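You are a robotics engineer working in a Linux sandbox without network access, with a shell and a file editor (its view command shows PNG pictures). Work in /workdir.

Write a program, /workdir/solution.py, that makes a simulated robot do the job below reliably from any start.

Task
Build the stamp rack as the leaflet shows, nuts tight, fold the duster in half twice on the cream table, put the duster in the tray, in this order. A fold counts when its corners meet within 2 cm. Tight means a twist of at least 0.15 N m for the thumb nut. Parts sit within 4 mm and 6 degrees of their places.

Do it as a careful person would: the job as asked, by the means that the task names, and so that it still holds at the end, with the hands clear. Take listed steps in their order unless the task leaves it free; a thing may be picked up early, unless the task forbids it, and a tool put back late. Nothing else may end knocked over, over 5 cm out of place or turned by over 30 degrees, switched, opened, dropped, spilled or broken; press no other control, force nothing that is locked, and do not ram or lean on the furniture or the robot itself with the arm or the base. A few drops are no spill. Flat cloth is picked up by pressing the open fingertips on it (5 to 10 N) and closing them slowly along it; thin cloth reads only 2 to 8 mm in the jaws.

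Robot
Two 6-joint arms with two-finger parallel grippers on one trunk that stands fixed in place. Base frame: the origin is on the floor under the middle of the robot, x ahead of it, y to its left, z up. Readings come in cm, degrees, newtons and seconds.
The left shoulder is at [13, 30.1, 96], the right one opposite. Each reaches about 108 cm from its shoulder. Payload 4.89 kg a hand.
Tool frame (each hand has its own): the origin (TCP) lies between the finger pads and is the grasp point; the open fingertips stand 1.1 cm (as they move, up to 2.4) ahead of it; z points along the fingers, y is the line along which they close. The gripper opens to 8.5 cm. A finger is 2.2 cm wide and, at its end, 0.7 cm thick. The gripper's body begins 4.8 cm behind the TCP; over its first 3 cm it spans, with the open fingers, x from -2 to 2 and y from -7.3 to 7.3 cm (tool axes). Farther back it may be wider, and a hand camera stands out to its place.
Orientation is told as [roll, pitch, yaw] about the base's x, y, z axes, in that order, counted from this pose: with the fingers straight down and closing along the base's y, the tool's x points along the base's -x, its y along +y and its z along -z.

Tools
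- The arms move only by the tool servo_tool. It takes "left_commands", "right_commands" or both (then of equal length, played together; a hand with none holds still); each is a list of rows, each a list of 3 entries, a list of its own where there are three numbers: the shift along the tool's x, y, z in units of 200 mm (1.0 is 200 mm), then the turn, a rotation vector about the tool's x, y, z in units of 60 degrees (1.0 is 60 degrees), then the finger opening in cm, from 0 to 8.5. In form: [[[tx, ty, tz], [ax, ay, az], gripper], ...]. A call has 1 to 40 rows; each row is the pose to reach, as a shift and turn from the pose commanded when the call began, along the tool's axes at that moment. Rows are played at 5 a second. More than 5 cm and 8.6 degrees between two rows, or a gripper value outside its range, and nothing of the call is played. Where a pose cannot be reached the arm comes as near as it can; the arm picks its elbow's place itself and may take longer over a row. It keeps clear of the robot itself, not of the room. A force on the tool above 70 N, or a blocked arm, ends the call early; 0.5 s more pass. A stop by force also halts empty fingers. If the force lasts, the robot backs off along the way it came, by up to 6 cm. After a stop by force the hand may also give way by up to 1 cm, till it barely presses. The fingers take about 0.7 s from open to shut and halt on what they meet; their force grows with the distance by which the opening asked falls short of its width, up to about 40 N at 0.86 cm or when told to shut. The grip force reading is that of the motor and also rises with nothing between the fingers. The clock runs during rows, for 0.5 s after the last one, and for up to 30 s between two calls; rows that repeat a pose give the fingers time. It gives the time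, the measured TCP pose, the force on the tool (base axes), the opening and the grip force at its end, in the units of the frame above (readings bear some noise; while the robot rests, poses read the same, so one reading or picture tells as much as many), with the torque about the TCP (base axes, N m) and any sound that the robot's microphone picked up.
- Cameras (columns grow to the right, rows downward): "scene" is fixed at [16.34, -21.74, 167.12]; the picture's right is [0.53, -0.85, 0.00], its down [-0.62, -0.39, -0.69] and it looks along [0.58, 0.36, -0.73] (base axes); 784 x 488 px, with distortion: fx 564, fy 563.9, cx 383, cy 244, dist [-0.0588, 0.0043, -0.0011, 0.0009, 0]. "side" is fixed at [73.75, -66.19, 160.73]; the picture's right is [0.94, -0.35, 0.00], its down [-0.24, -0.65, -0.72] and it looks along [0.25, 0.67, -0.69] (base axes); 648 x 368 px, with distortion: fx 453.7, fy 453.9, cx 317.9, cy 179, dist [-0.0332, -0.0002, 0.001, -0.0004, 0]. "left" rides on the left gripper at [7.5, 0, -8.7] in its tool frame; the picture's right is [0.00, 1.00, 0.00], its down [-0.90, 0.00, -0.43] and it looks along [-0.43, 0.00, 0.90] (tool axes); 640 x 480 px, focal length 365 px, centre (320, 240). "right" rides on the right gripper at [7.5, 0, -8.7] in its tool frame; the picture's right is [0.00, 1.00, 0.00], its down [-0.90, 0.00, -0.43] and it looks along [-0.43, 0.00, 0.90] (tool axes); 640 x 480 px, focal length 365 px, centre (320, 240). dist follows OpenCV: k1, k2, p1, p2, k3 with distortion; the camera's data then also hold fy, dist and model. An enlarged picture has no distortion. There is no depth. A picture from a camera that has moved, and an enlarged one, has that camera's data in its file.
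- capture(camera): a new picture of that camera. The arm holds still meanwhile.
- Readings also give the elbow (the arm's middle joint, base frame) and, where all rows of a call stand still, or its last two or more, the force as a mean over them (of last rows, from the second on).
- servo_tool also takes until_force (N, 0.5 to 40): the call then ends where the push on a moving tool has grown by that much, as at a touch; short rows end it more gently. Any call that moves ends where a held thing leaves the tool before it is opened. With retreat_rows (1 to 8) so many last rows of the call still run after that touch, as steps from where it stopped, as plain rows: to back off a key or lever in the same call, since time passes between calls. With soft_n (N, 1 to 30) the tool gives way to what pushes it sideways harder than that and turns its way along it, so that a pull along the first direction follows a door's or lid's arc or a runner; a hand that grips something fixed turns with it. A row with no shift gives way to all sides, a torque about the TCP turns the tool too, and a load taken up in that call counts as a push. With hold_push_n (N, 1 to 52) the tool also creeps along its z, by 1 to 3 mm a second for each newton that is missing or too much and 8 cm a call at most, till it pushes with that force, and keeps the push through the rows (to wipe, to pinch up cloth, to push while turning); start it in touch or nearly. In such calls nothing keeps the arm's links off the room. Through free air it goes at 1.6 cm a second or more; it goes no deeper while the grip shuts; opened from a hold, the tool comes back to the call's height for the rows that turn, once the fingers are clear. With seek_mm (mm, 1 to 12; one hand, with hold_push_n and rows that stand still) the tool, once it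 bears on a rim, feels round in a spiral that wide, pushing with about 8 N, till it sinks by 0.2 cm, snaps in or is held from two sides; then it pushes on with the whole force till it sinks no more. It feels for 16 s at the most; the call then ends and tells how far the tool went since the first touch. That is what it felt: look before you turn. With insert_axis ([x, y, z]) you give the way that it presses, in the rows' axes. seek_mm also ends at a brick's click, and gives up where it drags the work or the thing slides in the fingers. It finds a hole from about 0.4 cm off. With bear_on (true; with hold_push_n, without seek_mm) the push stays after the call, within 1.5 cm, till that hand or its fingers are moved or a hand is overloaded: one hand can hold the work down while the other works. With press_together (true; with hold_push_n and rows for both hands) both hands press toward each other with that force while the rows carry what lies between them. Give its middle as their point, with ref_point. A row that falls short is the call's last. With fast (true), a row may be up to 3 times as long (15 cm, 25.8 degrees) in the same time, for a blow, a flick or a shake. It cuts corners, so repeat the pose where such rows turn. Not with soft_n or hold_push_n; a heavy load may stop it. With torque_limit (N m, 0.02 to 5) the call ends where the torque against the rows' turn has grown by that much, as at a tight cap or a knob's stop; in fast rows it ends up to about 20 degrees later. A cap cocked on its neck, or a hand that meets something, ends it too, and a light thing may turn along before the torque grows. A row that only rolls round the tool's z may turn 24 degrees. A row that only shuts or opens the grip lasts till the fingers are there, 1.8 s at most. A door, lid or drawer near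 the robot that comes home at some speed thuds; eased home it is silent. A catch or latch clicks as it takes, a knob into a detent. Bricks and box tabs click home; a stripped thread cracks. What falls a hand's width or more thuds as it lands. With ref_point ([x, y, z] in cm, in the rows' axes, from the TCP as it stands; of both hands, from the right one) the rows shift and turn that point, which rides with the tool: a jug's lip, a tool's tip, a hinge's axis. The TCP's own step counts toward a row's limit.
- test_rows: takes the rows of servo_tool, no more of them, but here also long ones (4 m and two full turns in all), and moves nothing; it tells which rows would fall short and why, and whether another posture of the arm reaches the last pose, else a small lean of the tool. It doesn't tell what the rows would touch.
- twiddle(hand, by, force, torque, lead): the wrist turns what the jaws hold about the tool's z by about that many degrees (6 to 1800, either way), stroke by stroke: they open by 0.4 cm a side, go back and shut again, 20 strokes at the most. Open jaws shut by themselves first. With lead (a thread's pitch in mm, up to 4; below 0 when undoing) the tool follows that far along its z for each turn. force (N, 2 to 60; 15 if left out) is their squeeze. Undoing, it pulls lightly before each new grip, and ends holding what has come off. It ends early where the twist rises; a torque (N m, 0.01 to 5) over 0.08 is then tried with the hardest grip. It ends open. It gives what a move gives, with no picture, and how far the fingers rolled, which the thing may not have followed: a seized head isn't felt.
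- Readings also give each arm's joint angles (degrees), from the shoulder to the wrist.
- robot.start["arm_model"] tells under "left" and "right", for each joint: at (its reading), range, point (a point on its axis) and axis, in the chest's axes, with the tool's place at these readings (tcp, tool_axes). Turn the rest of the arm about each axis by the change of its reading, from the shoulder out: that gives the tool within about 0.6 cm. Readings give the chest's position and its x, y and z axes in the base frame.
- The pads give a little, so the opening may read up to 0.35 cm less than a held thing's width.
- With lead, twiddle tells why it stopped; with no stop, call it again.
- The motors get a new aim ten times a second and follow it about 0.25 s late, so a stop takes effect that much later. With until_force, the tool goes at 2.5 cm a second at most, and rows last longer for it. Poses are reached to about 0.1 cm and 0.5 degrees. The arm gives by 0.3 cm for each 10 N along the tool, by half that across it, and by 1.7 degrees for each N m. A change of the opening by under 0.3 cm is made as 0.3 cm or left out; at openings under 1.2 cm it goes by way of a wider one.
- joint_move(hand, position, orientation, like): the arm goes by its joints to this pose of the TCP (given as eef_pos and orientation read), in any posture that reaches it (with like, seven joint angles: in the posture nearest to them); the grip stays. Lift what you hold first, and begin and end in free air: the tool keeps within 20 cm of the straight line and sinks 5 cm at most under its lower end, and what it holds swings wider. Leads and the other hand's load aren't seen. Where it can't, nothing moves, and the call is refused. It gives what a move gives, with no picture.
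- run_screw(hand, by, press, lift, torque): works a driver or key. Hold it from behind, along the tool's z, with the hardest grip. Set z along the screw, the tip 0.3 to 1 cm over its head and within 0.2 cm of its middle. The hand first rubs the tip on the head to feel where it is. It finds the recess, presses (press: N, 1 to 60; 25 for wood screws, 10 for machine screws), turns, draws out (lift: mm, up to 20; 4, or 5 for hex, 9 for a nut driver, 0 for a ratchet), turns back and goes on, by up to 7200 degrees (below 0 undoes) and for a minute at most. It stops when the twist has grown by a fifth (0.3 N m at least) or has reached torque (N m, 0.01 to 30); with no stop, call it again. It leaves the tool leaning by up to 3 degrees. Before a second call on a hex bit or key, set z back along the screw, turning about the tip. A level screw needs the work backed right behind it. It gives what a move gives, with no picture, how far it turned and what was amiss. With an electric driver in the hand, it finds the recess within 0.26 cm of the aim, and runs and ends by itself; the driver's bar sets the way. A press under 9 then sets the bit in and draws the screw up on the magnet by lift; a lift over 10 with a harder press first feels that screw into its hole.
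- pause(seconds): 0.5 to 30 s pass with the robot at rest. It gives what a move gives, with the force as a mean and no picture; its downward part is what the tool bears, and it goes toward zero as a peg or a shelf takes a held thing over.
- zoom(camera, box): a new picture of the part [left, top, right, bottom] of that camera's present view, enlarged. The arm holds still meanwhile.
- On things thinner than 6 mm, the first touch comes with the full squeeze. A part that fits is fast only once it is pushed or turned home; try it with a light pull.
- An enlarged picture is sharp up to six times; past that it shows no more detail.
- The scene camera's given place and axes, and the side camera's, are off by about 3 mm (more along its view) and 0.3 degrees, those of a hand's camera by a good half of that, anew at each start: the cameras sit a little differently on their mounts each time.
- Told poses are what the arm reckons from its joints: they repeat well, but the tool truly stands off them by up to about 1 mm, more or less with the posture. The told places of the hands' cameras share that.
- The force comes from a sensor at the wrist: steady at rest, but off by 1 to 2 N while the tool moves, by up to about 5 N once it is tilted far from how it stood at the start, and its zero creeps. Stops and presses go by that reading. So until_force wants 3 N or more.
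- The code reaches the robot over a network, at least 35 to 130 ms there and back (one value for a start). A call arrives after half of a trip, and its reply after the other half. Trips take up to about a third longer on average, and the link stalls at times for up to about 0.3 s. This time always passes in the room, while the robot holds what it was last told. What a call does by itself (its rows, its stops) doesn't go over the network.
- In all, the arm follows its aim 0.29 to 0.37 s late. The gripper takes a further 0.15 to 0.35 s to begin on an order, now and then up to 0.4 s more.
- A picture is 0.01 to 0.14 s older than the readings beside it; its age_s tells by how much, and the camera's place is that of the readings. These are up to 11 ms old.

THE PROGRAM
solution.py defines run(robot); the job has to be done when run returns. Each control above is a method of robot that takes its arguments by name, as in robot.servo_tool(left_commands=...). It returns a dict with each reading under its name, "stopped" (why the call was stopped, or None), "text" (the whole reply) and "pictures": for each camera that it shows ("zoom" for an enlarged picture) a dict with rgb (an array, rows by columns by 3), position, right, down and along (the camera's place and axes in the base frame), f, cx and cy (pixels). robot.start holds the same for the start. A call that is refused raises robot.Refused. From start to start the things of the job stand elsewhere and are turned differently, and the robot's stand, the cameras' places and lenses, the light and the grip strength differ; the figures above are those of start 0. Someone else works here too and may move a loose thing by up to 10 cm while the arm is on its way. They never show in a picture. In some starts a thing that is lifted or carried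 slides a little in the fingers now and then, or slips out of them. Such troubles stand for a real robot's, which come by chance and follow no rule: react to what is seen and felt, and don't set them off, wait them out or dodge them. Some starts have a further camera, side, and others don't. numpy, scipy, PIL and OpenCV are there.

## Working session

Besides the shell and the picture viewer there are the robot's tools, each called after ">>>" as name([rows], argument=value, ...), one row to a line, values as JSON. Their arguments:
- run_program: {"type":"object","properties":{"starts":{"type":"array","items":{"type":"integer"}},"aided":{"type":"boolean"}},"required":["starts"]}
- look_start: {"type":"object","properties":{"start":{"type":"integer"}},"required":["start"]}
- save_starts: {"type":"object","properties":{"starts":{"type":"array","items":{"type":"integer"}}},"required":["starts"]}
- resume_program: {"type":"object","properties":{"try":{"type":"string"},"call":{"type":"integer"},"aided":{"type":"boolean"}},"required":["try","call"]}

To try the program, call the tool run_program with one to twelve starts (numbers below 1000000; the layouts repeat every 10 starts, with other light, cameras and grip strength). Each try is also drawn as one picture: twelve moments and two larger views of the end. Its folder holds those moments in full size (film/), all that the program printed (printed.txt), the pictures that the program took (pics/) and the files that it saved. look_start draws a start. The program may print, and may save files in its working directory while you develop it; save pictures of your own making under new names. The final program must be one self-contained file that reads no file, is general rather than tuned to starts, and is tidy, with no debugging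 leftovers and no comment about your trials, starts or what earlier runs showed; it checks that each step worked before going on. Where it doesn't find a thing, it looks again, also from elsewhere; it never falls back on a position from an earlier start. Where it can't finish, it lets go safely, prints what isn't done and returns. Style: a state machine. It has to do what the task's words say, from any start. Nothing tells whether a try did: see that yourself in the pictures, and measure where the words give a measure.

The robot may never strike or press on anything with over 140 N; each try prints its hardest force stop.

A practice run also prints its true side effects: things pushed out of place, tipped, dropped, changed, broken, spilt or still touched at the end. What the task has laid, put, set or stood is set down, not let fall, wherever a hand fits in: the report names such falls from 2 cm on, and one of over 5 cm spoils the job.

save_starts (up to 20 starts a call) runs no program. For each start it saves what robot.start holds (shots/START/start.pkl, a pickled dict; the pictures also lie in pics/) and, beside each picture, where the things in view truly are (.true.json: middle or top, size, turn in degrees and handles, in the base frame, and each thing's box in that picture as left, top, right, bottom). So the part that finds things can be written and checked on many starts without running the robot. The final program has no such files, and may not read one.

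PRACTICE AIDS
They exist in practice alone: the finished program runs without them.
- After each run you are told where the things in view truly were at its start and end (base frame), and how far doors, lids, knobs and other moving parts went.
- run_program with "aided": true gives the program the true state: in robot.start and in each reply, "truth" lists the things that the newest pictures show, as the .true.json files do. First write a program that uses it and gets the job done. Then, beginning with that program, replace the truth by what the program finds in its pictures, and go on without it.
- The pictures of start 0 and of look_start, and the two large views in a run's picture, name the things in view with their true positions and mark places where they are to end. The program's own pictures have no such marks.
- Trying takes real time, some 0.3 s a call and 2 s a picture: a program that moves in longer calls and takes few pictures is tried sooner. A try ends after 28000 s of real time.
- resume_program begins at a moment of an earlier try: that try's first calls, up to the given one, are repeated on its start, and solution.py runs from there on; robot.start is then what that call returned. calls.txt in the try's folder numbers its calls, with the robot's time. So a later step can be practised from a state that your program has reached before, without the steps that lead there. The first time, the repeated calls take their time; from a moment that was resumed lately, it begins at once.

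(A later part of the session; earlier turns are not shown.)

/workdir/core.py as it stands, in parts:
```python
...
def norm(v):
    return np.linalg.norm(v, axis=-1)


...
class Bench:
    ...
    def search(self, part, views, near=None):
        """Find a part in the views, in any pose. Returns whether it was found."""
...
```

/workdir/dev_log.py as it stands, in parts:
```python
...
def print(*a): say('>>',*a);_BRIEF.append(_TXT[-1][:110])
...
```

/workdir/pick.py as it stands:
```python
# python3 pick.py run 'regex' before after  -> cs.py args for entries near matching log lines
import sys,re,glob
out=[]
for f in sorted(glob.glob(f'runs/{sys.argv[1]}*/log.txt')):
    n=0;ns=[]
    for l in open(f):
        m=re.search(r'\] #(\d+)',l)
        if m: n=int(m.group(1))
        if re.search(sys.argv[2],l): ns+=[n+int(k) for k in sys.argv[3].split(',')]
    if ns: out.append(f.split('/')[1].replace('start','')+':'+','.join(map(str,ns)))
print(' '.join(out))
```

```bash
cd /workdir && export PYTHONPATH=$PYTHONPATH:/workdir; python3 cs.py -5 050_176:76,77,79,80,82 050_177:27,28,30,31,33; for s in 176 177; do awk '/== fold_once/{n++} n=='$([ $s = 176 ] && echo 2 || echo 1) runs/050_start$s/log.txt | grep "#\|clamped" | head -18 | cut -c1-170; echo; done
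```

```text
[318 680s] #74 area 359 24.8x23.9 ([[84.4, 3.0, 74.1], [85.6, 38.0, 74.9], [61.4, 39.5, 74.1], [60.2, 3.8, 74.1]], 0.99)
[319 680s] #75 area 369 25.0x24.4 ([[84.4, 3.0, 74.1], [85.6, 38.0, 74.9], [61.4, 39.5, 74.1], [60.2, 3.8, 74.1]], 0.99)
[333 718s] #76 area 426 36.2x12.4 ([[57.7, 2.3, 74.0], [57.3, 38.0, 72.8], [56.6, 38.2, 73.6], [57.5, 2.7, 74.1]], 0.49)
[336 724s] #77 - ([[57.7, 2.3, 74.0], [57.3, 38.0, 72.8], [56.6, 38.2, 73.6], [57.5, 2.7, 74.1]], 0.49)
[338 728s] clamped 0 0.29 [3.5 2.2 6.4]
[339 728s] #78 - ([[57.4, 2.9, 73.7], [58.8, 36.3, 74.1], [56.3, 38.2, 75.9], [57.2, 3.3, 73.8]], 0.5)
[343 738s] #79 - ([[57.2, 2.1, 73.3], [59.7, 4.8, 75.7], [57.1, 3.5, 77.4], [57.1, 2.6, 73.4]], 0.26)
[349 753s] #80 area 212 17.8x12.7 ([[57.2, 2.1, 73.3], [58.7, 3.8, 76.3], [57.9, 2.0, 74.4], [57.0, 2.5, 73.5]], 0.26)
[351 756s] #81 - ([[57.2, 2.1, 73.3], [58.7, 3.8, 76.3], [57.9, 2.0, 74.4], [57.0, 2.5, 73.5]], 0.26)
[354 763s] #82 - ([[57.2, 2.1, 73.3], [58.7, 3.8, 76.3], [57.9, 2.0, 74.4], [57.0, 2.5, 73.5]], 0.26)
[356 767s] clamped 0 0.64 [-0.5  1.5  9.1]
[357 767s] #83 - ([[56.9, 2.1, 75.0], [56.6, 3.5, 75.6], [57.4, 2.0, 74.9], [56.7, 2.4, 75.2]], 0.26)
[360 774s] #84 - ([[88.8, -9.5, 100.4], [89.2, -8.2, 100.9], [89.2, -9.7, 100.0], [88.9, -9.3, 100.5]], 0.12)
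[362 780s] #85 - ([[74.6, -22.0, 77.6], [74.8, -20.6, 78.1], [75.1, -22.2, 77.3], [74.7, -21.8, 77.8]], 0.25)
[366 788s] #86 - ([[73.1, -22.0, 74.5], [73.8, -21.2, 76.1], [74.0, -22.5, 74.8], [73.0, -21.8, 74.7]], 0.27)
[366 788s] #87 area 215 17.7x12.9 ([[73.1, -22.0, 74.5], [73.8, -21.2, 76.1], [74.0, -22.5, 74.8], [73.0, -21.8, 74.7]], 0.27)

[126 261s] #25 area 313 22.6x21.8 ([[61.6, 41.2, 74.1], [62.3, 5.5, 74.1], [80.8, 7.1, 74.9], [80.8, 41.1, 75.5]], 0.89)
[127 261s] #26 area 323 23.1x21.8 ([[61.6, 41.2, 74.1], [62.3, 5.5, 74.1], [80.8, 7.1, 74.9], [80.8, 41.1, 75.5]], 0.89)
[141 298s] #27 area 426 36.0x12.6 ([[56.6, 42.5, 73.9], [57.8, 7.3, 74.0], [58.4, 7.2, 74.1], [58.0, 42.6, 72.6]], 0.49)
[144 304s] #28 - ([[56.6, 42.5, 73.9], [57.8, 7.3, 74.0], [58.4, 7.2, 74.1], [58.0, 42.6, 72.6]], 0.49)
[146 308s] clamped 5 0.35 [ 6.9 -1.3  1.1]
[147 308s] #29 - ([[56.4, 42.2, 75.8], [57.6, 7.7, 74.0], [58.2, 7.6, 74.1], [58.5, 42.2, 74.3]], 0.49)
[151 318s] #30 - ([[57.3, 9.6, 77.2], [57.7, 7.3, 74.1], [58.1, 7.3, 74.1], [59.3, 7.9, 75.9]], 0.26)
[157 332s] #31 area 217 17.7x12.7 ([[57.2, 7.6, 74.1], [57.5, 7.2, 74.1], [58.1, 7.3, 74.1], [58.2, 7.9, 76.6]], 0.26)
[159 336s] #32 - ([[57.2, 7.6, 74.1], [57.5, 7.2, 74.1], [58.1, 7.3, 74.1], [58.2, 7.9, 76.6]], 0.26)
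[162 342s] #33 - ([[57.2, 7.6, 74.1], [57.5, 7.2, 74.1], [58.1, 7.3, 74.1], [58.2, 7.9, 76.6]], 0.26)
[164 346s] clamped 0 0.49 [ 1.4 -2.1  4.5]
[165 346s] #34 - ([[56.9, 7.5, 75.5], [57.2, 7.2, 75.2], [57.8, 7.3, 74.7], [56.7, 7.7, 75.8]], 0.25)
[168 353s] #35 - ([[88.5, -1.3, 100.8], [88.6, -1.6, 100.3], [88.8, -1.4, 99.6], [88.4, -1.1, 101.0]], 0.11)
[170 359s] #36 - ([[78.7, -17.0, 78.0], [79.0, -17.3, 77.6], [79.4, -17.2, 77.0], [78.6, -16.9, 78.3]], 0.25)
[174 367s] #37 - ([[77.7, -17.7, 74.7], [77.9, -17.9, 74.7], [78.1, -17.5, 74.5], [77.9, -17.3, 76.4]], 0.26)
[174 367s] #38 area 210 17.5x12.7 ([[77.7, -17.7, 74.7], [77.9, -17.9, 74.7], [78.1, -17.5, 74.5], [77.9, -17.3, 76.4]], 0.26)
[177 372s] #39 - ([[77.7, -17.7, 74.7], [77.9, -17.9, 74.7], [78.1, -17.5, 74.5], [77.9, -17.3, 76.4]], 0.26)
[179 376s] #40 area 214 17.7x12.8 ([[77.7, -17.7, 74.7], [77.9, -17.9, 74.7], [78.1, -17.5, 74.5], [77.9, -17.3, 76.4]], 0.26)
```

View /workdir/tmp/a.png

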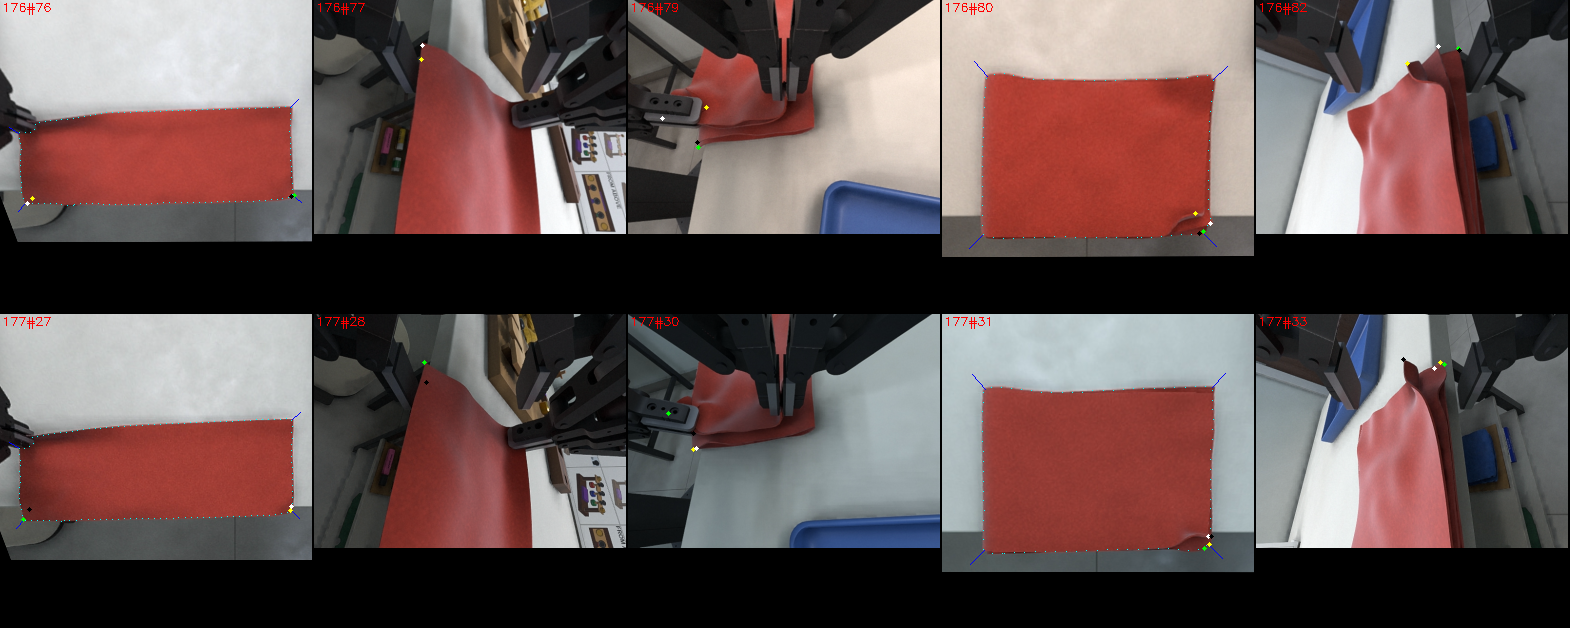

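```bash
cd /workdir && for r in 044 045 046; do echo == $r; diff runs/043_start150/solution.py runs/${r}_start148/solution.py | grep '^>' | tail -14 | cut -c1-220; grep ">>" runs/${r}_start148/log.txt | cut -c1-150; done
```

```text
== 044
>     J=resumed(robot,(74.548,65.12),(93.5,52.5),0,(76.53,-5.2),21);F=J.folder;F.front=58.6;left,right=F.arms
>     home=right.aim
>     F.carry({right:[tips_at(right.tip+(1.5,1.5,4),-105,100)]},1.5,3);F.draw(F.rig.look(right),None)
>     F.carry({right:[home]},1.5,2);F.draw(F.rig.look(right),None)
>     F.slip_off(right, 1.7, (-4, 0, 0));F.draw(F.rig.look(right),None);F.carry({right:[shifted(right.aim,(-4,0,4))]})
>     F.slip_off(left, 2.0, (3, 0, 0.3), (4, 0, 6))
>     J.ends=F.look_at_packet();J.stow()
[12 271s] >> packet 218 17.8x12.7 [0.9 1.3 1.3 2.2 2.9 3.1]
[29 305s] >> tray 214 17.6x12.8 [0.7 1.2 1.4 1.4 1.9 2.3]
[29 305s] >> END real 121 pics 10
== 045
>         self.carry({arm: [tips_at(arm.tip + (4, 5, 10), -90, 70), tips_at(arm.tip + (8, 5, 24), -90, 105)]}, 2.0, 0)
>     J=resumed(robot,(74.548,65.12),(93.5,52.5),0,(76.53,-5.2),21);F=J.folder;F.front=58.6;left,right=F.arms
>     F.slip_off(right, 1.7, (-4, 0, 0),(-8,0,4))
>     F.slip_off(left, 2.0, (3, 0, 0.3), (4, 0, 6))
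>     J.ends=F.look_at_packet();J.stow()
[6 264s] >> packet 219 17.8x12.8 [0.9 1.3 1.5 2.1 2.9 3.2]
[23 297s] >> tray 217 17.6x13.0 [0.6 1.4 1.5 1.8 2.  2.2]
[23 297s] >> END real 90 pics 7
== 046
>         self.carry({arm: [tips_at(arm.tip + (4, 5, 10), -90, 70), tips_at(arm.tip + (8, 5, 24), -90, 115)]}, 2.0, 100)
>     J=resumed(robot,(74.548,65.12),(93.5,52.5),0,(76.53,-5.2),21);F=J.folder;F.front=58.6;left,right=F.arms
>     F.slip_off(right, 1.7, (-4, 0, 0),(-8,0,4))
>     F.slip_off(left, 2.0, (3, 0, 0.3), (4, 0, 6))
>     J.ends=F.look_at_packet();J.stow()
[6 264s] >> packet 219 17.8x12.8 [0.9 1.3 1.5 2.1 2.9 3.2]
[16 282s] >> END real 53 pics 4
```

```bash
cd /workdir && cat > tmp/cu.py <<'E'
import re,glob,sys,ast,numpy as np
np.set_printoptions(suppress=True,precision=1,linewidth=200)
rows=[]
for f in sorted(glob.glob('runs/0[4-9]*/log.txt')):
    if int(f[5:8])<int(sys.argv[1]) or f[5:8] in('044','045','046'): continue
    c=None;r={}
    for l in open(f):
        k=re.search(r'#(\d+) .*\((\[\[.*\]\])',l)
        if k:
            c=np.array(ast.literal_eval(k[2]))
            if r.get('want'): r[r.pop('want')]=c
        if '] front' in l: front=float(l.split()[-1])
        if '>> view' in l: r=dict(view=c,d=l.split()[4])
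        if '>> smoothed' in l: r['sm']=c
        if '>> strip' in l: r['strip']=c;r['a']=int(l.split()[4])
        if '] clamped' in l: r['want']='cl2' if 'cl1' in r else 'cl1';r['o'+r['want']]=l.split()[4]
        if '>> packet' in l: r['pk']=c;r['g']=l.split('[')[-1].strip()[:-1].split()[-1];r['f']=f[5:-8].replace('_start','_');r['front']=front;rows.append(r)
        if '>> tray' in l: r['tr']=c;r['gt']=l.split('[')[-1].strip()[:-1].split()[-1]
out=[]
for r in rows:
    if r['a']<412: continue
    v=r['view'];i=(v[:,0]+v[:,1]).argmax();j=(-v[:,0]+v[:,1]).argmax()
    s=r['strip'];o=np.array([r['front'],s[j,1],74])
    out.append((s[i,2],f"{r['f']} d{r['d']} z{v[i,2]-74:.1f} sm {r['sm'][i,2]-74 if 'sm' in r else np.nan:.1f} strip {s[i]-o} up {s[j,0]-o[0]:.1f} clamp {r['cl1'][i]-o} {r['ocl1']} pk z{r['pk'][i,2]-74:.1f} g{r['g']} tray z{r['tr'][i,2]-74.4 if 'tr' in r else np.nan:.1f} g{r.get('gt')}"))
for _,l in sorted(out): print(l)
E
python3 tmp/cu.py 41
```

```text
047_164 d22 z0.2 sm nan strip [-1.5 -1.3 -2.7] up -0.3 clamp [-0.3 -1.4 -1.1] 0.43 pk z1.1 g4.6 tray z1.0 g5.6
047_162 d24 z1.1 sm 0.8 strip [-1.2 -0.7 -2.4] up -0.3 clamp [ 0.1 -1.1 -0.1] 0.48 pk z1.6 g4.1 tray znan gNone
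042_148 d22 z2.5 sm 4.2 strip [-0.7 -0.2 -1.4] up -1.8 clamp [-0.2 -0.8 -0.2] 0.53 pk z2.3 g3.1 tray z2.0 g2.5
047_167 d24 z2.3 sm 2.3 strip [-0.6 -0.9 -1.4] up -0.4 clamp [ 0.  -1.2  0.1] 0.36 pk z2.2 g2.2 tray z2.3 g2.6
050_177 d24 z1.5 sm nan strip [-0.5  0.1 -1.4] up -1.9 clamp [-0.  -0.3  0.3] 0.35 pk z2.6 g2.7 tray z2.0 g1.9
047_162 d24 z0.1 sm 0.1 strip [-2.3 -0.6 -1.2] up -0.1 clamp [-0.2 -1.2  0.3] 0.48 pk z1.9 g3.6 tray znan gNone
050_174 d24 z2.6 sm 2.6 strip [-0.9  0.  -1.2] up -2.0 clamp [-1.4 -0.5  1.2] 0.63 pk z1.5 g1.5 tray z1.6 g1.5
050_176 d24 z1.2 sm 0.9 strip [-1.2 -0.2 -1.2] up -1.9 clamp [ 0.3 -1.9  0.1] 0.29 pk z2.3 g3.8 tray z1.7 g1.9
043_152 d22 z0.2 sm nan strip [-1.3  0.6 -1. ] up -1.6 clamp [-1.5  0.6  1.4] 0.36 pk z1.4 g1.9 tray z1.2 g1.4
043_153 d22 z0.7 sm nan strip [-1.2 -0.2 -1. ] up -1.2 clamp [-1.2 -0.1  1.1] 0.38 pk z1.5 g1.8 tray z1.5 g1.7
050_180 d24 z2.1 sm 0.7 strip [-1.2  0.4 -1. ] up -1.8 clamp [-1.5  0.3  1.3] 0.29 pk z1.6 g1.7 tray z1.5 g1.4
043_159 d24 z0.5 sm 0.3 strip [-1.3 -0.1 -0.8] up -1.9 clamp [-1.4 -0.1  1.6] 0.25 pk z0.6 g1.5 tray z0.7 g1.4
047_165 d23 z2.3 sm nan strip [-0.8 -0.1 -0.7] up -1.8 clamp [-1.3 -0.1  0.9] 0.44 pk z1.6 g2. tray z1.3 g1.9
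047_168 d24 z0.5 sm 0.3 strip [-1.7 -0.1 -0.7] up -1.9 clamp [-1.9 -0.5  1.1] 0.27 pk z0.7 g1.3 tray z0.8 g1.1
050_172 d24 z0.4 sm 0.3 strip [-0.9  0.1 -0.7] up -1.9 clamp [-1.2  0.   1.5] 0.28 pk z0.7 g0.8 tray z0.7 g0.9
050_180 d24 z0.3 sm 0.1 strip [-1.5  0.2 -0.7] up -2.1 clamp [-1.7  0.1  1.4] 0.29 pk z0.8 g0.9 tray z0.7 g0.8
047_163 d24 z0.4 sm 0.4 strip [-1.5 -0.1 -0.6] up -1.8 clamp [-1.6 -0.1  1.6] 0.29 pk z0.6 g1.7 tray z0.7 g1.2
042_147 d24 z0.4 sm nan strip [-0.9  0.1 -0.5] up -1.8 clamp [-1.3  0.1  0.7] 0.49 pk z1.6 g1.7 tray z1.5 g1.5
043_154 d24 z1.2 sm 0.4 strip [-1.2  0.1 -0.5] up -2.0 clamp [-1.4  0.1  1.5] 0.27 pk z0.9 g0.9 tray z1.0 g1.
050_172 d24 z4.2 sm nan strip [-1.   0.4 -0.5] up -1.8 clamp [-1.3 -0.1  1.1] 0.40 pk z1.1 g1.9 tray z1.1 g1.1
050_178 d24 z0.4 sm 0.4 strip [-1.4  0.  -0.5] up -2.0 clamp [-1.7 -0.4  0.8] 0.30 pk z0.7 g2.1 tray z0.9 g1.5
050_181 d24 z0.3 sm 0.3 strip [-1.4  0.3 -0.5] up -1.9 clamp [-1.5  0.2  1.5] 0.29 pk z0.8 g1.1 tray z0.8 g0.9
041_136 d24 z1.3 sm 1.8 strip [-1.1  0.1 -0.4] up -1.8 clamp [-1.4 -0.1  1.4] 0.32 pk z0.6 g0.9 tray z0.8 g1.2
042_149 d24 z0.8 sm 0.6 strip [-1.3  0.1 -0.4] up -2.0 clamp [-1.5  0.   1.1] 0.48 pk z1.1 g1.4 tray z1.3 g1.4
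043_155 d24 z1.6 sm nan strip [-1.4  0.1 -0.4] up -1.9 clamp [-1.5  0.1  1.5] 0.29 pk z0.8 g1. tray z0.8 g1.
043_156 d22 z1.1 sm nan strip [-1.2  0.3 -0.4] up -2.0 clamp [-1.5  0.2  1. ] 0.47 pk z1.3 g1.3 tray z1.1 g1.1
043_157 d24 z2.2 sm 1.4 strip [-0.8  0.5 -0.4] up -2.1 clamp [-0.9  0.4  0.9] 0.32 pk z1.6 g1.9 tray z1.7 g2.1
050_173 d24 z0.5 sm 0.4 strip [-1.4  0.1 -0.4] up -1.9 clamp [-1.3  0.1  1.1] 0.36 pk z1.2 g1.6 tray z0.9 g1.
050_174 d24 z0.5 sm 0.5 strip [-1.2  0.2 -0.4] up -1.7 clamp [-1.3  0.2  1.5] 0.23 pk z1.6 g1.6 tray z1.9 g1.8
050_181 d24 z0.2 sm 0.2 strip [-1.2 -0.3 -0.4] up -1.9 clamp [-1.5 -0.4  1.1] 0.47 pk z1.2 g1.3 tray znan gNone
041_137 d24 z0.3 sm 0.3 strip [-1.1  0.2 -0.3] up -1.9 clamp [-1.3  0.   1.4] 0.28 pk z0.6 g0.9 tray z0.7 g1.
042_140 d24 z1.9 sm nan strip [-1.   0.3 -0.3] up -1.9 clamp [-1.2  0.1  0.6] 0.44 pk z1.3 g1.5 tray z1.0 g1.2
042_141 d24 z0.2 sm 0.2 strip [-1.1  0.2 -0.3] up -1.8 clamp [-1.2  0.1  1.4] 0.24 pk z0.8 g0.9 tray z0.8 g0.8
042_143 d24 z0.5 sm 0.3 strip [-1.3 -0.1 -0.3] up -1.8 clamp [-1.4 -0.2  1.4] 0.29 pk z0.8 g0.9 tray z0.9 g0.8
042_144 d24 z0.6 sm 0.4 strip [-1.2  0.  -0.3] up -1.7 clamp [-1.4 -0.1  1. ] 0.45 pk z1.1 g1.1 tray z1.2 g1.1
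047_169 d23 z0.8 sm nan strip [-0.9  0.  -0.3] up -1.7 clamp [-0.9  0.   1. ] 0.32 pk z1.4 g1.6 tray z1.3 g1.3
050_175 d24 z2.1 sm nan strip [-1.3 -0.2 -0.3] up -1.8 clamp [-1.3 -0.2  1.5] 0.25 pk z0.6 g1.2 tray z0.6 g0.8
050_179 d24 z0.1 sm 0.1 strip [-1.2 -0.1 -0.3] up -1.2 clamp [-1.5 -0.1  0.9] 0.24 pk z0.1 g2. tray znan gNone
041_131 d24 z0.6 sm 0.5 strip [-1.2  0.  -0.2] up -1.9 clamp [-1.3 -0.1  1.5] 0.24 pk z0.8 g1.4 tray z0.9 g0.9
042_146 d24 z0.1 sm 0.1 strip [-1.2  0.5 -0.2] up -1.9 clamp [-1.6  0.4  1. ] 0.52 pk z0.7 g0.7 tray z0.7 g1.1
047_161 d22 z0.3 sm nan strip [-1.1  0.4 -0.2] up -1.8 clamp [-1.2  0.3  1.4] 0.29 pk z1.0 g1.3 tray z0.8 g0.9
041_135 d24 z3.7 sm nan strip [-1.1  0.  -0.1] up -1.9 clamp [-1.3  0.   0.9] 0.49 pk z1.4 g1.4 tray z1.3 g1.3
050_177 d24 z0.1 sm 0.1 strip [-1.4 -0.2 -0.1] up -1.9 clamp [-1.5 -0.3  1. ] 0.53 pk z1.2 g1.4 tray z1.0 g1.5
050_178 d24 z1.2 sm nan strip [-0.6  0.5 -0.1] up -2.1 clamp [-0.9  0.   0.4] 0.22 pk z1.7 g1.7 tray z1.4 g8.1
042_142 d24 z1.3 sm 0.2 strip [-1.1  0.1  0. ] up -2.1 clamp [-1.2 -0.1  1. ] 0.44 pk z0.9 g1.4 tray z0.8 g1.5
041_133 d24 z0.1 sm 0.1 strip [-1.4  0.9  0.1] up -1.8 clamp [-1.5  0.9  0.9] 0.49 pk z0.6 g1.3 tray z0.7 g0.8
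043_156 d23 z0.6 sm nan strip [0.6 0.1 0.1] up -2.0 clamp [ 0.3 -0.1  0.1] 0.31 pk z0.7 g9.4 tray z2.8 g23.8
043_158 d24 z0.6 sm 0.5 strip [-0.4  0.9  0.1] up -1.5 clamp [-1.   0.6  0.3] 0.23 pk z0.7 g1.6 tray z0.6 g1.1
047_160 d22 z0.2 sm nan strip [-0.5  0.8  0.1] up -1.6 clamp [-0.8  0.7  0.5] 0.24 pk z0.7 g2.3 tray z1.7 g1.8
047_170 d24 z0.1 sm 0.1 strip [-0.8  0.9  0.1] up -1.9 clamp [-1.   0.7  0.6] 0.44 pk z0.6 g1.1 tray z0.8 g1.
050_176 d24 z0.3 sm 0.2 strip [-1.5  0.6  0.1] up -2.0 clamp [-1.4  0.5  1.6] 0.29 pk z0.8 g1.6 tray z0.7 g0.8
050_179 d24 z0.2 sm 0.1 strip [-0.7  0.8  0.1] up -1.6 clamp [-0.8  0.7  0.9] 0.27 pk z0.8 g1.7 tray z0.7 g0.9
041_134 d24 z1.4 sm 0.4 strip [-1.4  0.   0.2] up -2.1 clamp [-1.5  0.   1.4] 0.32 pk z0.6 g1.1 tray z0.7 g0.7
047_166 d22 z0.5 sm nan strip [-0.5  0.6  0.2] up -1.8 clamp [-0.8  0.5  0.9] 0.32 pk z1.3 g1.5 tray z0.9 g0.9
```

```bash
cd /workdir && export PYTHONPATH=$PYTHONPATH:/workdir && cat > tmp/cv.py <<'E'
import re,glob,sys,ast,numpy as np
np.set_printoptions(suppress=True,precision=1,linewidth=200)
out=[]
for f in sorted(glob.glob('runs/0[4-9]*/log.txt')):
    if int(f[5:8])<int(sys.argv[1]): continue
    for l in open(f):
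        k=re.search(r'#(\d+) .*\((\[\[.*\]\])',l)
        if k: c=np.array(ast.literal_eval(k[2]));n=k[1]
        if '] last' in l: last=' '.join(l.split()[3:])
        if '] carry left' in l and 'right' in l: op=re.findall(r'(?:left|right) ([\d.]+)',l)
        if '>> view' in l: v=c;nv=n;pr=''
        if '] pressed' in l: pr='L'*('left' in l)+'R'*('right' in l)
        if '>> smoothed' in l:
            i=(v[:,0]+v[:,1]).argmax();j=(v[:,0]-v[:,1]).argmax();a=(-v[:,0]+v[:,1]).argmax()
            out.append((c[i,2],f"{f[5:-8].replace('_start','_')}:{nv},{n} {pr} last {last} op {op[0]} L {v[i,2]-74:.1f}>{c[i,2]-74:.1f} side {np.linalg.norm((v[i]-v[a])[:2]):.1f}>{np.linalg.norm((c[i]-c[a])[:2]):.1f} R {v[j,2]-74:.1f}>{c[j,2]-74:.1f}"))
for _,l in sorted(out): print(l)
E
python3 tmp/cv.py 41
```

```text
041_133:46,47 LR last 23.50 1.20 op 0.2 L 0.1>0.1 side 21.8>22.0 R 1.2>1.3
042_146:29,32 LR last 24.00 1.20 op 0.16 L 0.1>0.1 side 24.3>24.4 R 0.1>0.1
047_162:104,107 LR last 23 1.20 0 op 0.15 L 0.1>0.1 side 24.6>24.5 R 1.6>1.1
047_162:216,219 LR last 23 1.20 0 op 0.11 L 0.1>0.1 side 23.9>23.9 R 1.7>0.7
047_166:125,128 LR last 23 1.20 0 op 0.16 L 0.1>0.1 side 24.7>24.7 R 0.1>0.1
047_170:163,166 LR last 23 1.20 20 op 0.16 L 0.1>0.1 side 23.5>24.2 R 0.8>0.9
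047_171:193,196 LR last 22.00 1.20 20 op 0.16 L 0.1>0.1 side 24.3>24.6 R 0.7>0.1
050_177:57,60 LR last 23 1.20 10 op 0.17 L 0.1>0.1 side 24.4>24.4 R 0.1>0.1
050_179:15,18 LR last 23 1.20 10 op 0.24 L 0.2>0.1 side 22.2>22.8 R 1.1>1.1
050_179:60,63 LR last 23 1.20 10 op 0.16 L 0.1>0.1 side 24.4>24.4 R 0.1>0.1
050_180:15,18 LR last 23 1.20 10 op 0.13 L 0.3>0.1 side 24.6>24.6 R 1.0>0.6
042_141:18,21 LR last 21.50 1.20 op 0.16 L 0.2>0.2 side 24.2>24.2 R 1.2>0.9
042_142:18,21 LR last 26.00 1.20 op 0.11 L 1.3>0.2 side 23.8>24.5 R 0.1>0.1
042_145:106,109 LR last 22.50 1.20 op 0.17 L 0.3>0.2 side 24.4>24.3 R 0.8>0.8
042_145:112,115 LR last 22.50 1.20 op 0.17 L 0.2>0.2 side 24.3>24.4 R 0.8>0.8
042_145:34,37 LR last 22.50 1.20 op 0.17 L 0.3>0.2 side 24.3>24.3 R 1.2>0.9
042_145:54,57 LR last 22.50 1.20 op 0.17 L 0.3>0.2 side 24.3>24.3 R 0.9>0.9
042_145:60,63 LR last 22.50 1.20 op 0.17 L 0.2>0.2 side 24.3>24.3 R 0.9>0.9
042_145:67,70 LR last 22.50 1.20 op 0.17 L 0.2>0.2 side 24.3>24.3 R 0.9>0.8
042_145:73,76 LR last 22.50 1.20 op 0.17 L 0.2>0.2 side 24.3>24.4 R 0.8>0.8
042_145:80,83 LR last 22.50 1.20 op 0.17 L 0.2>0.2 side 24.4>24.4 R 0.8>0.8
042_145:86,89 LR last 22.50 1.20 op 0.17 L 0.2>0.2 side 24.4>24.4 R 0.8>0.8
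042_145:93,96 LR last 22.50 1.20 op 0.17 L 0.2>0.2 side 24.4>24.4 R 0.8>0.8
047_164:132,133 LR last 22.50 1.20 20 op 0.16 L 0.7>0.2 side 24.3>24.4 R 1.2>0.9
050_176:15,18 LR last 23 1.20 0 op 0.17 L 0.3>0.2 side 22.8>24.0 R 1.0>0.9
050_181:92,93 R last 23 1.20 10 op 0.16 L 0.2>0.2 side 23.6>23.6 R 1.5>1.2
041_137:18,21 LR last 21.50 1.20 op 0.15 L 0.3>0.3 side 24.1>24.2 R 0.1>0.1
042_143:18,21 LR last 23.50 1.20 op 0.16 L 0.5>0.3 side 24.1>24.1 R 0.1>0.1
042_145:41,44 LR last 22.50 1.20 op 0.17 L 0.2>0.3 side 24.3>24.3 R 0.9>0.9
042_145:47,50 LR last 22.50 1.20 op 0.17 L 0.3>0.3 side 24.3>24.3 R 0.9>0.9
042_145:99,102 LR last 22.50 1.20 op 0.17 L 0.2>0.3 side 24.4>24.4 R 0.8>0.8
043_159:104,107 LR last 21.50 1.20 op 0.14 L 0.5>0.3 side 24.0>24.1 R 0.4>0.1
047_168:104,107 LR last 23 1.20 20 op 0.17 L 0.5>0.3 side 24.3>24.5 R 0.1>0.1
050_172:15,18 LR last 23 1.20 0 op 0.15 L 0.4>0.3 side 24.5>24.5 R 0.5>0.4
050_181:18,21 LR last 23 1.20 10 op 0.16 L 0.3>0.3 side 24.7>24.7 R 1.4>0.9
041_134:18,21 LR last 21.00 1.20 op 0.15 L 1.4>0.4 side 24.1>24.5 R 1.4>0.9
042_144:26,29 LR last 21.00 1.20 op 0.1 L 0.6>0.4 side 24.4>24.4 R 0.4>0.2
043_154:133,136 LR last 20.00 1.20 op 0.15 L 1.2>0.4 side 24.4>24.5 R 1.4>0.9
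047_163:115,118 LR last 22.50 1.20 20 op 0.16 L 0.4>0.4 side 24.4>24.6 R 0.3>0.3
047_170:92,95 LR last 23 1.20 20 op 0.16 L 0.7>0.4 side 24.3>24.6 R 0.1>0.1
050_173:32,33 LR last 23 1.20 0 op 0.16 L 0.5>0.4 side 24.1>24.1 R 0.1>0.1
050_178:15,18 LR last 23 1.20 0 op 0.15 L 0.4>0.4 side 24.3>24.3 R 0.1>0.1
041_131:20,23 LR last 21.50 1.20 op 0.16 L 0.6>0.5 side 24.5>24.5 R 1.5>0.8
043_158:128,131 LR last 22.00 1.20 op 0.15 L 0.6>0.5 side 24.1>24.2 R 1.3>1.1
047_162:178,181 LR last 23 1.20 0 op 0.15 L 0.7>0.5 side 23.7>23.8 R 1.1>0.9
050_174:53,54 LR last 23 1.20 20 op 0.13 L 0.5>0.5 side 24.4>24.4 R 1.5>1.0
042_149:18,21 LR last 22.00 1.20 op 0.16 L 0.8>0.6 side 24.2>24.3 R 0.1>0.1
047_160:92,95 LR last 23 1.20 20 op 0.16 L 0.6>0.6 side 24.6>24.7 R 0.9>0.7
050_180:47,50 LR last 23 1.20 10 op 0.16 L 2.1>0.7 side 23.6>24.4 R 0.1>0.1
047_162:150,153 LR last 23 1.20 0 op 0.15 L 1.1>0.8 side 23.6>24.0 R 1.3>0.8
050_176:70,73 LR last 23 1.20 0 op 0.09 L 1.2>0.9 side 24.1>24.2 R 0.1>0.1
047_171:172,175 LR last 22.00 1.20 20 op 0.16 L 0.8>1.0 side 23.2>23.7 R 1.3>1.0
043_157:102,105 LR last 21.00 1.20 op 0.12 L 2.2>1.4 side 23.0>24.1 R 1.6>1.0
041_136:26,29 LR last 23.50 1.20 op 0.19 L 1.3>1.8 side 23.6>23.7 R 0.1>0.1
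047_167:100,103 R last 23 1.20 20 op 0.12 L 2.3>2.3 side 21.7>21.7 R 0.1>0.1
050_174:13,14 R last 23 1.20 20 op 0.13 L 2.6>2.6 side 23.1>23.1 R 1.2>0.9
047_170:123,126 R last 23 1.20 20 op 0.12 L 2.7>2.7 side 22.5>22.5 R 0.8>0.5
042_148:18,19 LR last 25.50 1.20 op 0.12 L 2.5>4.2 side 17.9>19.8 R 0.1>0.1
```

```bash
cd /workdir && export PYTHONPATH=$PYTHONPATH:/workdir && cat > tmp/cw.py <<'E'
import re,glob,sys,ast,numpy as np,collections
np.set_printoptions(suppress=True,precision=2,linewidth=200)
D=collections.defaultdict(list);IH=[]
for f in sorted(glob.glob('runs/0[4-9]*/log.txt')):
    if int(f[5:8])<int(sys.argv[1]): continue
    n=0;ho=False;last=None
    for l in open(f):
        if '== lift_duster' in l: n=0;ho=False;last=None
        if '== catch_corner' in l: n+=1
        if '] hang' in l: side=l.split()[3];h=l.split(' ',4)[4].strip()
        if '] inhand' in l and last: IH.append((last,np.array(l.split('[')[-1].strip()[:-1].split(),float)));last=None
        if '] caught' in l:
            o=float(l.split()[3]);again=n>1+ho;b=1.2 if again else .3 if ho else .7
            D[b,side].append(o)
            if o>.06: ho=True;last=(b,o)
for k in sorted(D): print(k,len(D[k]),sorted(int(round(x*100)) for x in D[k]))
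for b in (.3,.7,1.2):
    for lo,hi in((0,.135),(.135,.2),(.2,9)):
        A=np.array([x for (bb,o),x in IH if bb==b and lo<o<=hi])
        if len(A): print(b,lo,len(A),np.median(A,0),np.percentile(A,[15,85],axis=0).T.round(1).tolist())
E
python3 tmp/cw.py 41; grep -n "caught\|hang " runs/050_start173/log.txt | head -6
```

```text
(0.3, 'left') 10 [0, 4, 11, 15, 15, 16, 17, 22, 24, 24]
(0.3, 'right') 129 [0, 0, 0, 0, 0, 0, 0, 0, 0, 0, 10, 10, 10, 10, 11, 11, 11, 11, 11, 11, 11, 12, 12, 12, 12, 12, 12, 12, 12, 12, 12, 12, 12, 12, 12, 13, 13, 13, 14, 14, 15, 15, 15, 15, 15, 15, 15, 15, 15, 15, 15, 15, 15, 15, 15, 15, 15, 15, 15, 15, 15, 15, 15, 16, 16, 16, 16, 16, 16, 16, 16, 16, 16, 16, 16, 16, 16, 16, 16, 16, 16, 16, 16, 16, 16, 16, 16, 16, 16, 16, 16, 16, 16, 17, 17, 17, 17, 17, 17, 17, 17, 17, 17, 17, 17, 17, 17, 17, 17, 18, 19, 19, 19, 19, 19, 20, 20, 20, 20, 20, 20, 23, 24, 24, 24, 27, 32, 68, 88]
(0.7, 'left') 137 [0, 0, 0, 0, 0, 3, 9, 10, 11, 11, 11, 11, 11, 11, 11, 12, 12, 12, 12, 13, 13, 13, 14, 14, 15, 15, 15, 15, 15, 15, 15, 15, 15, 15, 15, 15, 15, 15, 15, 15, 15, 16, 16, 16, 16, 16, 16, 16, 16, 16, 16, 16, 16, 16, 16, 16, 16, 16, 16, 16, 16, 16, 16, 16, 16, 16, 16, 16, 16, 16, 16, 16, 16, 16, 16, 16, 16, 17, 17, 17, 17, 17, 17, 17, 17, 17, 17, 17, 17, 17, 17, 17, 17, 17, 17, 17, 17, 18, 18, 19, 19, 19, 19, 19, 19, 19, 19, 19, 19, 20, 20, 20, 20, 20, 20, 20, 20, 20, 20, 20, 21, 21, 21, 21, 21, 21, 22, 22, 22, 23, 24, 24, 28, 28, 60, 103, 119]
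(0.7, 'right') 11 [0, 15, 16, 16, 22, 23, 23, 24, 24, 25, 25]
(1.2, 'left') 26 [0, 0, 0, 0, 3, 3, 3, 11, 12, 13, 15, 15, 16, 16, 17, 18, 19, 19, 21, 23, 25, 25, 27, 28, 30, 32]
(1.2, 'right') 24 [0, 0, 4, 15, 15, 15, 15, 15, 16, 16, 16, 16, 16, 16, 16, 19, 20, 21, 22, 24, 32, 33, 44, 75]
0.3 0 2 [ 0.15 -0.02 -1.74] [[0.1, 0.3], [-0.0, -0.0], [-2.0, -1.4]]
0.3 0.135 3 [ 0.28  0.03 -0.12] [[-0.1, 1.7], [-0.0, 0.0], [-0.9, 0.3]]
0.3 0.2 5 [-0.47 -0.04  0.01] [[-0.9, 0.4], [-2.4, 0.0], [-1.3, 2.4]]
0.7 0 14 [ 0.01  0.03 -1.54] [[-0.5, 0.5], [-0.0, 0.0], [-1.9, -0.5]]
0.7 0.135 83 [ 0.63  0.   -0.79] [[-0.1, 1.4], [-0.1, 0.1], [-1.6, 1.2]]
0.7 0.2 21 [ 0.53 -0.02  0.97] [[-0.4, 1.4], [-1.4, 1.2], [-1.0, 6.7]]
1.2 0 2 [-0.16 -1.81  0.81] [[-0.4, 0.1], [-3.1, -0.5], [-0.7, 2.3]]
1.2 0.135 2 [-0.43  0.2   0.04] [[-1.0, 0.1], [0.2, 0.2], [-1.2, 1.2]]
1.2 0.2 6 [ 0.33 -0.07  3.31] [[-0.3, 2.3], [-0.4, 0.2], [-0.9, 6.0]]
19:[47 83s] hang left [3, 14, 20, 21]
25:[55 96s] caught 0.00 21.39
28:[58 98s] hang left [3, 14, 20, 21]
34:[66 108s] caught 0.00 20.92
37:[69 110s] hang left [3, 14, 20, 21]
43:[77 120s] caught 0.00 20.89
```

```bash
cd /workdir && export PYTHONPATH=$PYTHONPATH:/workdir && python3 cs.py -6 $(python3 pick.py 050 'caught 0.0[0-6]? ' -2,0 | sed -E 's/(173:[0-9]+,[0-9]+,[0-9]+,[0-9]+)[0-9,]*/\1/') $(python3 pick.py 047_start16 'caught 0.0[0-6]? ' -2,0| sed -E 's/(162:[0-9]+,[0-9]+,[0-9]+,[0-9]+,[0-9]+,[0-9]+)[0-9,]*/\1/')
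```

```text
(no output)
```

View /workdir/tmp/a.png

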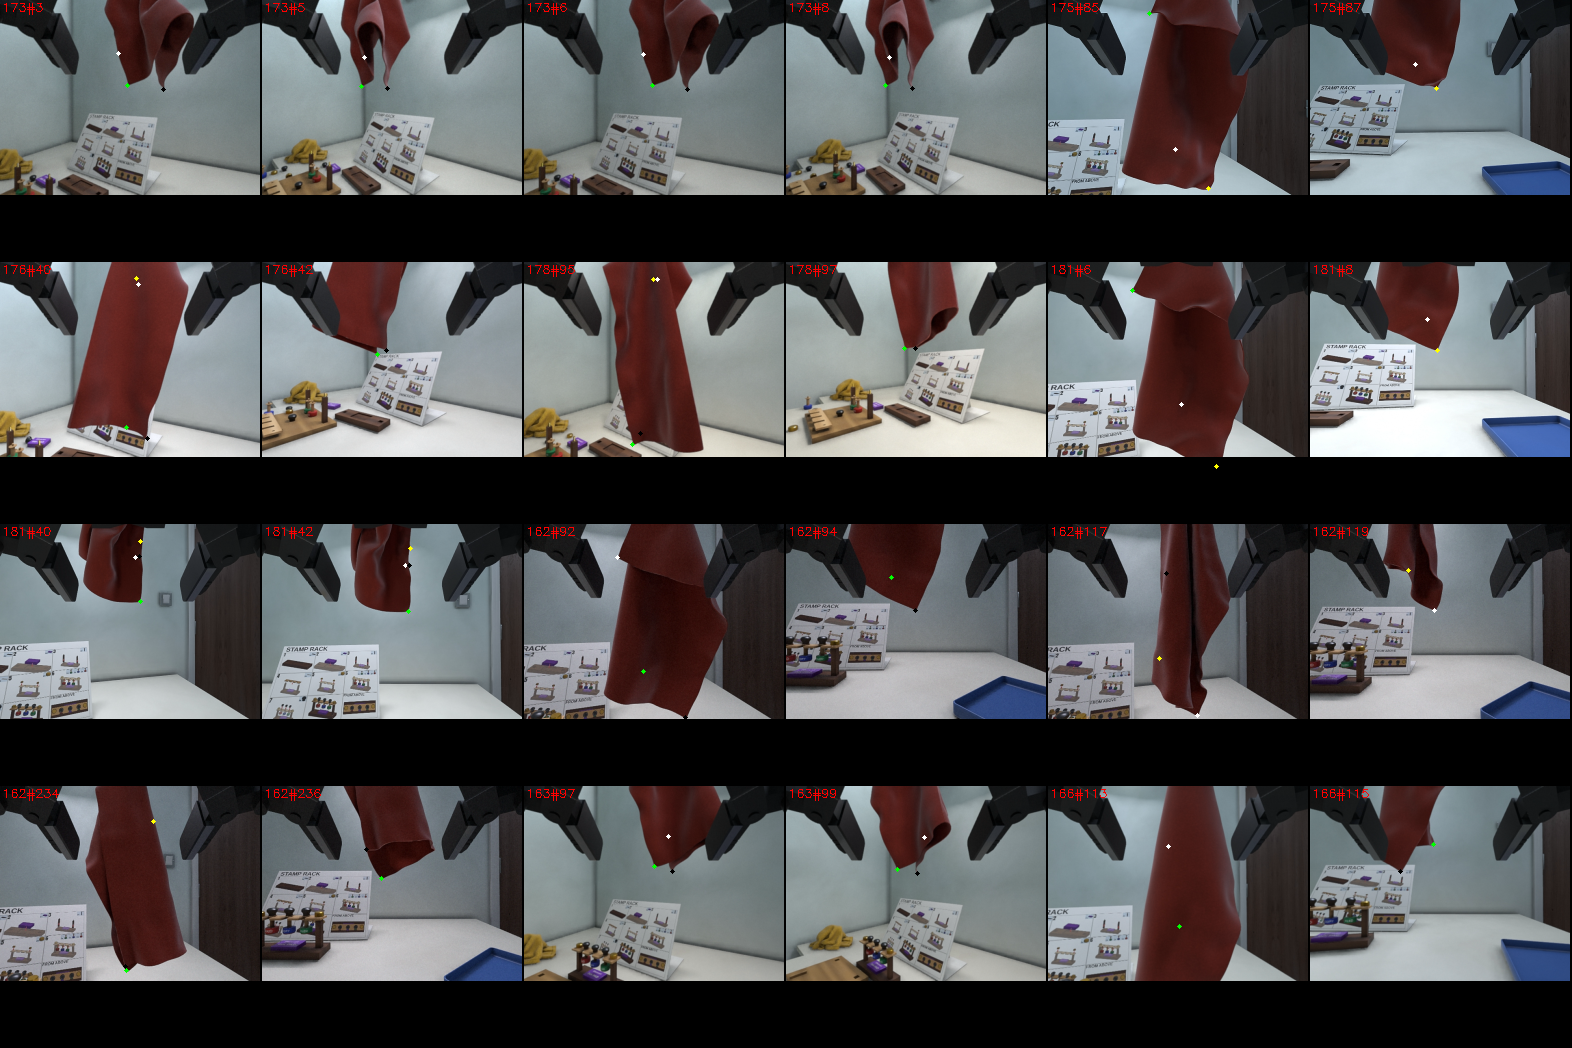

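```bash
cd /workdir && export PYTHONPATH=$PYTHONPATH:/workdir && cat > tmp/cx.py <<'E'
import re,glob,sys,ast,numpy as np
out=[]
for f in sorted(glob.glob('runs/0[4-9]*/log.txt')):
    if int(f[5:8])<int(sys.argv[1]): continue
    st=None;prev=None
    for l in open(f):
        k=re.search(r'#(\d+) ',l)
        if k: n=k[1]
        if '] == ' in l:
            s=l.split()[-1]
            if s=='spread': st=dict(kind='J' if prev=='find_long_edge' else 'S',rel=[])
            elif s!='inspect_duster': st=None
            prev=s
        if st is None: continue
        if '] taut' in l: st['T']=l.split()[5]
        if '] carry left' in l and 'right' in l: st['op']=re.findall(r'(?:left|right) ([\d.]+)',l)
        if '] rel' in l: st['rel'].append(' '.join(l.split()[3:]));st.setdefault('n',n)
        if '>> view' in l and st['rel']: a=l.split();out.append((int(a[5]),f"{f[6:-8].replace('_start','_')}:{st['n']},{n} {st['kind']} d{a[4]} {a[5]} T{st['T'][:4]} {' '.join(st['op'])} {st['rel'][0]}"));st=None
for _,l in sorted(out): print(l.replace('[ ','[').replace(' ]',']'))
E
python3 tmp/cx.py 43
```

```text
(no output)
```

```bash
cd /workdir && export PYTHONPATH=$PYTHONPATH:/workdir && sed -i "s/rel=\[\])/rel=[''],n='')/; s/if '>> view' in l and st\['rel'\]/if '>> view' in l and 'T' in st/; s/st\['rel'\]\[0\]/st['rel'][min(1,len(st['rel'])-1)]/" tmp/cx.py && python3 tmp/cx.py 41 | sed 's/:,/:/' | cut -c1-90
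```

```text
50_175:43 J d0 522 T34.0 0.25 0.19 
43_151:159 J d0 570 T34.8 0.17 0.19 
50_174:41 J d0 617 T34.8 0.23 0.27 
50_177:52 J d0 619 T32.7 0.24 0.21 
50_181:53 J d0 619 T34.6 0.16 0.29 
43_151:129 J d0 635 T31.8 0.19 0.19 
41_130:58 S d0 663 T27.7 0.29 0.19 [0.1 -1.4 2.6] [-0.2 -0.1 2.1]
41_138:52 J d20 678 T31.8 0.15 0.28 [-0. 2.2 2.1] [-0. -0.1 1.1]
47_161:105 J d22 681 T33.6 0.16 0.19 
41_139:49 S d0 683 T27.6 0.23 0.16 [0. -1.6 2.3] [-0. 0.2 2.1]
47_160:124 J d22 684 T32.8 0.16 0.16 
41_139:33 S d0 686 T29.0 0.23 0.16 [0.1 -2.1 1.9] [-0. 0.1 3.1]
43_151:148 J d0 688 T33.7 0.19 0.24 
43_156:159 J d22 688 T33.5 0.12 0.15 
41_132:18 J d20 695 T33.1 0.15 0.15 [0. 1.1 0.8] [-0.1 0.1 1.1]
47_166:159 J d22 708 T33.9 0.16 0.32 
47_164:158 J d22 711 T33.8 0.16 0.16 
50_173:85 J d19 714 T34.6 0.16 0.16 
43_152:128 J d22 718 T33.5 0.16 0.2 
47_171:140 J d23 728 T33.9 0.11 0.24 
43_156:119 J d23 735 T33.7 0.12 0.15 
47_165:132 J d23 741 T33.5 0.12 0.2 
42_147:45 J d24 742 T33.7 0.11 0.19 [-0. -0.3 2.8] [-0.1 0.2 1.1]
50_172:69 J d24 742 T33.6 0.15 0.25 
43_153:137 J d22 744 T33.8 0.1 0.17 
50_178:73 J d24 744 T33.5 0.18 0.15 
41_135:18 J d24 746 T32.4 0.21 0.17 [0.1 0.8 3.3] [-0. -0.1 1.]
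50_177:24 J d24 746 T34.0 0.1 0.21 
50_181:75 J d23 746 T32.6 0.16 0.29 
43_155:106 J d24 750 T34.0 0.16 0.16 
47_169:125 J d23 750 T33.8 0.12 0.2 
50_175:15 J d24 751 T33.6 0.15 0.15 
50_175:47 S d0 751 T30.3 0.19 0.15 
42_140:18 J d24 754 T33.9 0.12 0.2 [0. -0.6 2.2] [-0. 0.1 1.2]
43_150:92 J d24 757 T34.5 0.15 0.2 
41_133:31 J d0 765 T34.0 0.2 0.17 [-0. 1.5 3.6] [-0. 0.1 1.3]
41_130:18 J d0 771 T33.5 0.12 0.12 [0. 1.3 4.8] [-0. 0.1 1.3]
41_130:67 S d0 771 T28.5 0.24 0.17 [-0.9 -1.8 0.3] [-0. -0. 1.1]
41_139:41 S d0 774 T30.7 0.23 0.08 [-2.6 -0.5 0.2] [0. 0.1 1.3]
41_130:49 J d0 779 T33.0 0.17 0.17 [0. 1.3 3.1] [0. 0.1 1.5]
41_139:25 J d0 779 T33.8 0.2 0.16 [-0.1 1.1 3.2] [-0. 0. 1.4]
43_150:127 J d24 786 T34.5 0.15 0.24 
43_151:101 J d0 806 T34.6 0.17 0.17 
41_133:46 J d24 810 T32.6 0.2 0.29 [-0. 1.4 2.6] [-0. 0.2 1.3]
50_179:15 J d24 812 T33.2 0.24 0.19 
43_158:128 J d24 817 T33.5 0.15 0.19 
43_154:133 J d24 825 T33.9 0.15 0.21 
47_170:163 J d24 825 T34.2 0.16 0.23 
47_171:172 J d24 826 T33.7 0.16 0.27 
50_176:15 J d24 827 T34.2 0.17 0.23 
42_148:18 J d22 831 T34.7 0.12 0.16 [-0.1 -0.7 2.4] [-0. -0. 1.3]
43_150:154 J d24 832 T34.0 0.13 0.15 
43_151:134 S d0 833 T31.7 0.19 0.17 
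41_136:26 J d24 834 T34.1 0.19 0.16 [-0. 1.1 3.4] [-0. 0. 1.3]
47_162:150 J d24 834 T32.9 0.15 0.18 
50_175:60 J d0 834 T33.7 0.15 0.25 
47_162:178 J d24 835 T33.7 0.15 0.15 
47_162:216 J d24 836 T33.3 0.11 0.18 
50_176:70 J d24 836 T34.8 0.09 0.17 
47_167:100 J d24 837 T34.9 0.12 0.12 
43_151:115 J d0 839 T34.4 0.12 0.17 
47_170:92 J d24 840 T34.8 0.16 0.16 
41_134:18 J d24 842 T33.4 0.15 0.21 [-1.1 0.4 0.8] [-0.1 0.4 1.1]
47_168:104 J d24 842 T34.7 0.17 0.14 
50_173:32 J d24 842 T34.7 0.16 0.16 
50_181:92 J d24 842 T33.0 0.16 0.16 
42_144:26 J d24 843 T33.9 0.1 0.17 [-0. 0.5 3.2] [-0. 0.1 1.4]
47_170:123 J d24 843 T34.5 0.12 0.23 
50_180:47 J d24 843 T33.9 0.16 0.16 
47_162:104 J d24 844 T33.5 0.15 0.15 
41_131:20 J d24 845 T32.7 0.16 0.16 [0.1 1. 1.4] [-0.1 0.2 1.]
43_159:104 J d24 845 T34.9 0.14 0.11 
47_166:125 J d24 845 T32.8 0.16 0.2 
41_137:18 J d24 846 T34.8 0.15 0.12 [-0. 0.9 4.6] [-0. 0.1 1.3]
43_157:102 J d24 846 T34.3 0.12 0.16 
47_160:92 J d24 847 T34.4 0.16 0.2 
47_163:112 J d24 848 T34.4 0.16 0.16 
50_178:15 J d24 848 T35.0 0.15 0.15 
50_174:53 J d24 849 T34.2 0.13 0.17 
42_149:18 J d24 850 T34.9 0.16 0.16 [-0.1 0.1 2.5] [0. 0. 1.3]
42_142:18 J d24 851 T34.7 0.11 0.21 [0.1 -0.1 2.8] [-0.1 0.1 1.4]
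50_172:15 J d24 851 T35.0 0.15 0.12 
50_177:57 S d24 851 T34.3 0.17 0.1 
42_141:18 J d24 854 T33.4 0.16 0.16 [0.1 0.3 1.6] [-0. 0. 1.2]
42_143:18 J d24 854 T34.9 0.16 0.16 [-0.1 0.1 2.7] [0. 0.1 1.3]
42_146:29 J d24 854 T34.2 0.16 0.16 [-0. 0. 2.] [0. 0. 1.7]
47_164:132 J d24 854 T34.7 0.16 0.24 
50_181:18 J d24 854 T33.5 0.16 0.23 
47_171:193 J d24 855 T33.8 0.16 0.19 
50_179:60 J d24 855 T34.1 0.16 0.11 
50_180:15 J d24 855 T34.6 0.13 0.23 
50_174:13 J d24 856 T34.6 0.13 0.23 
```

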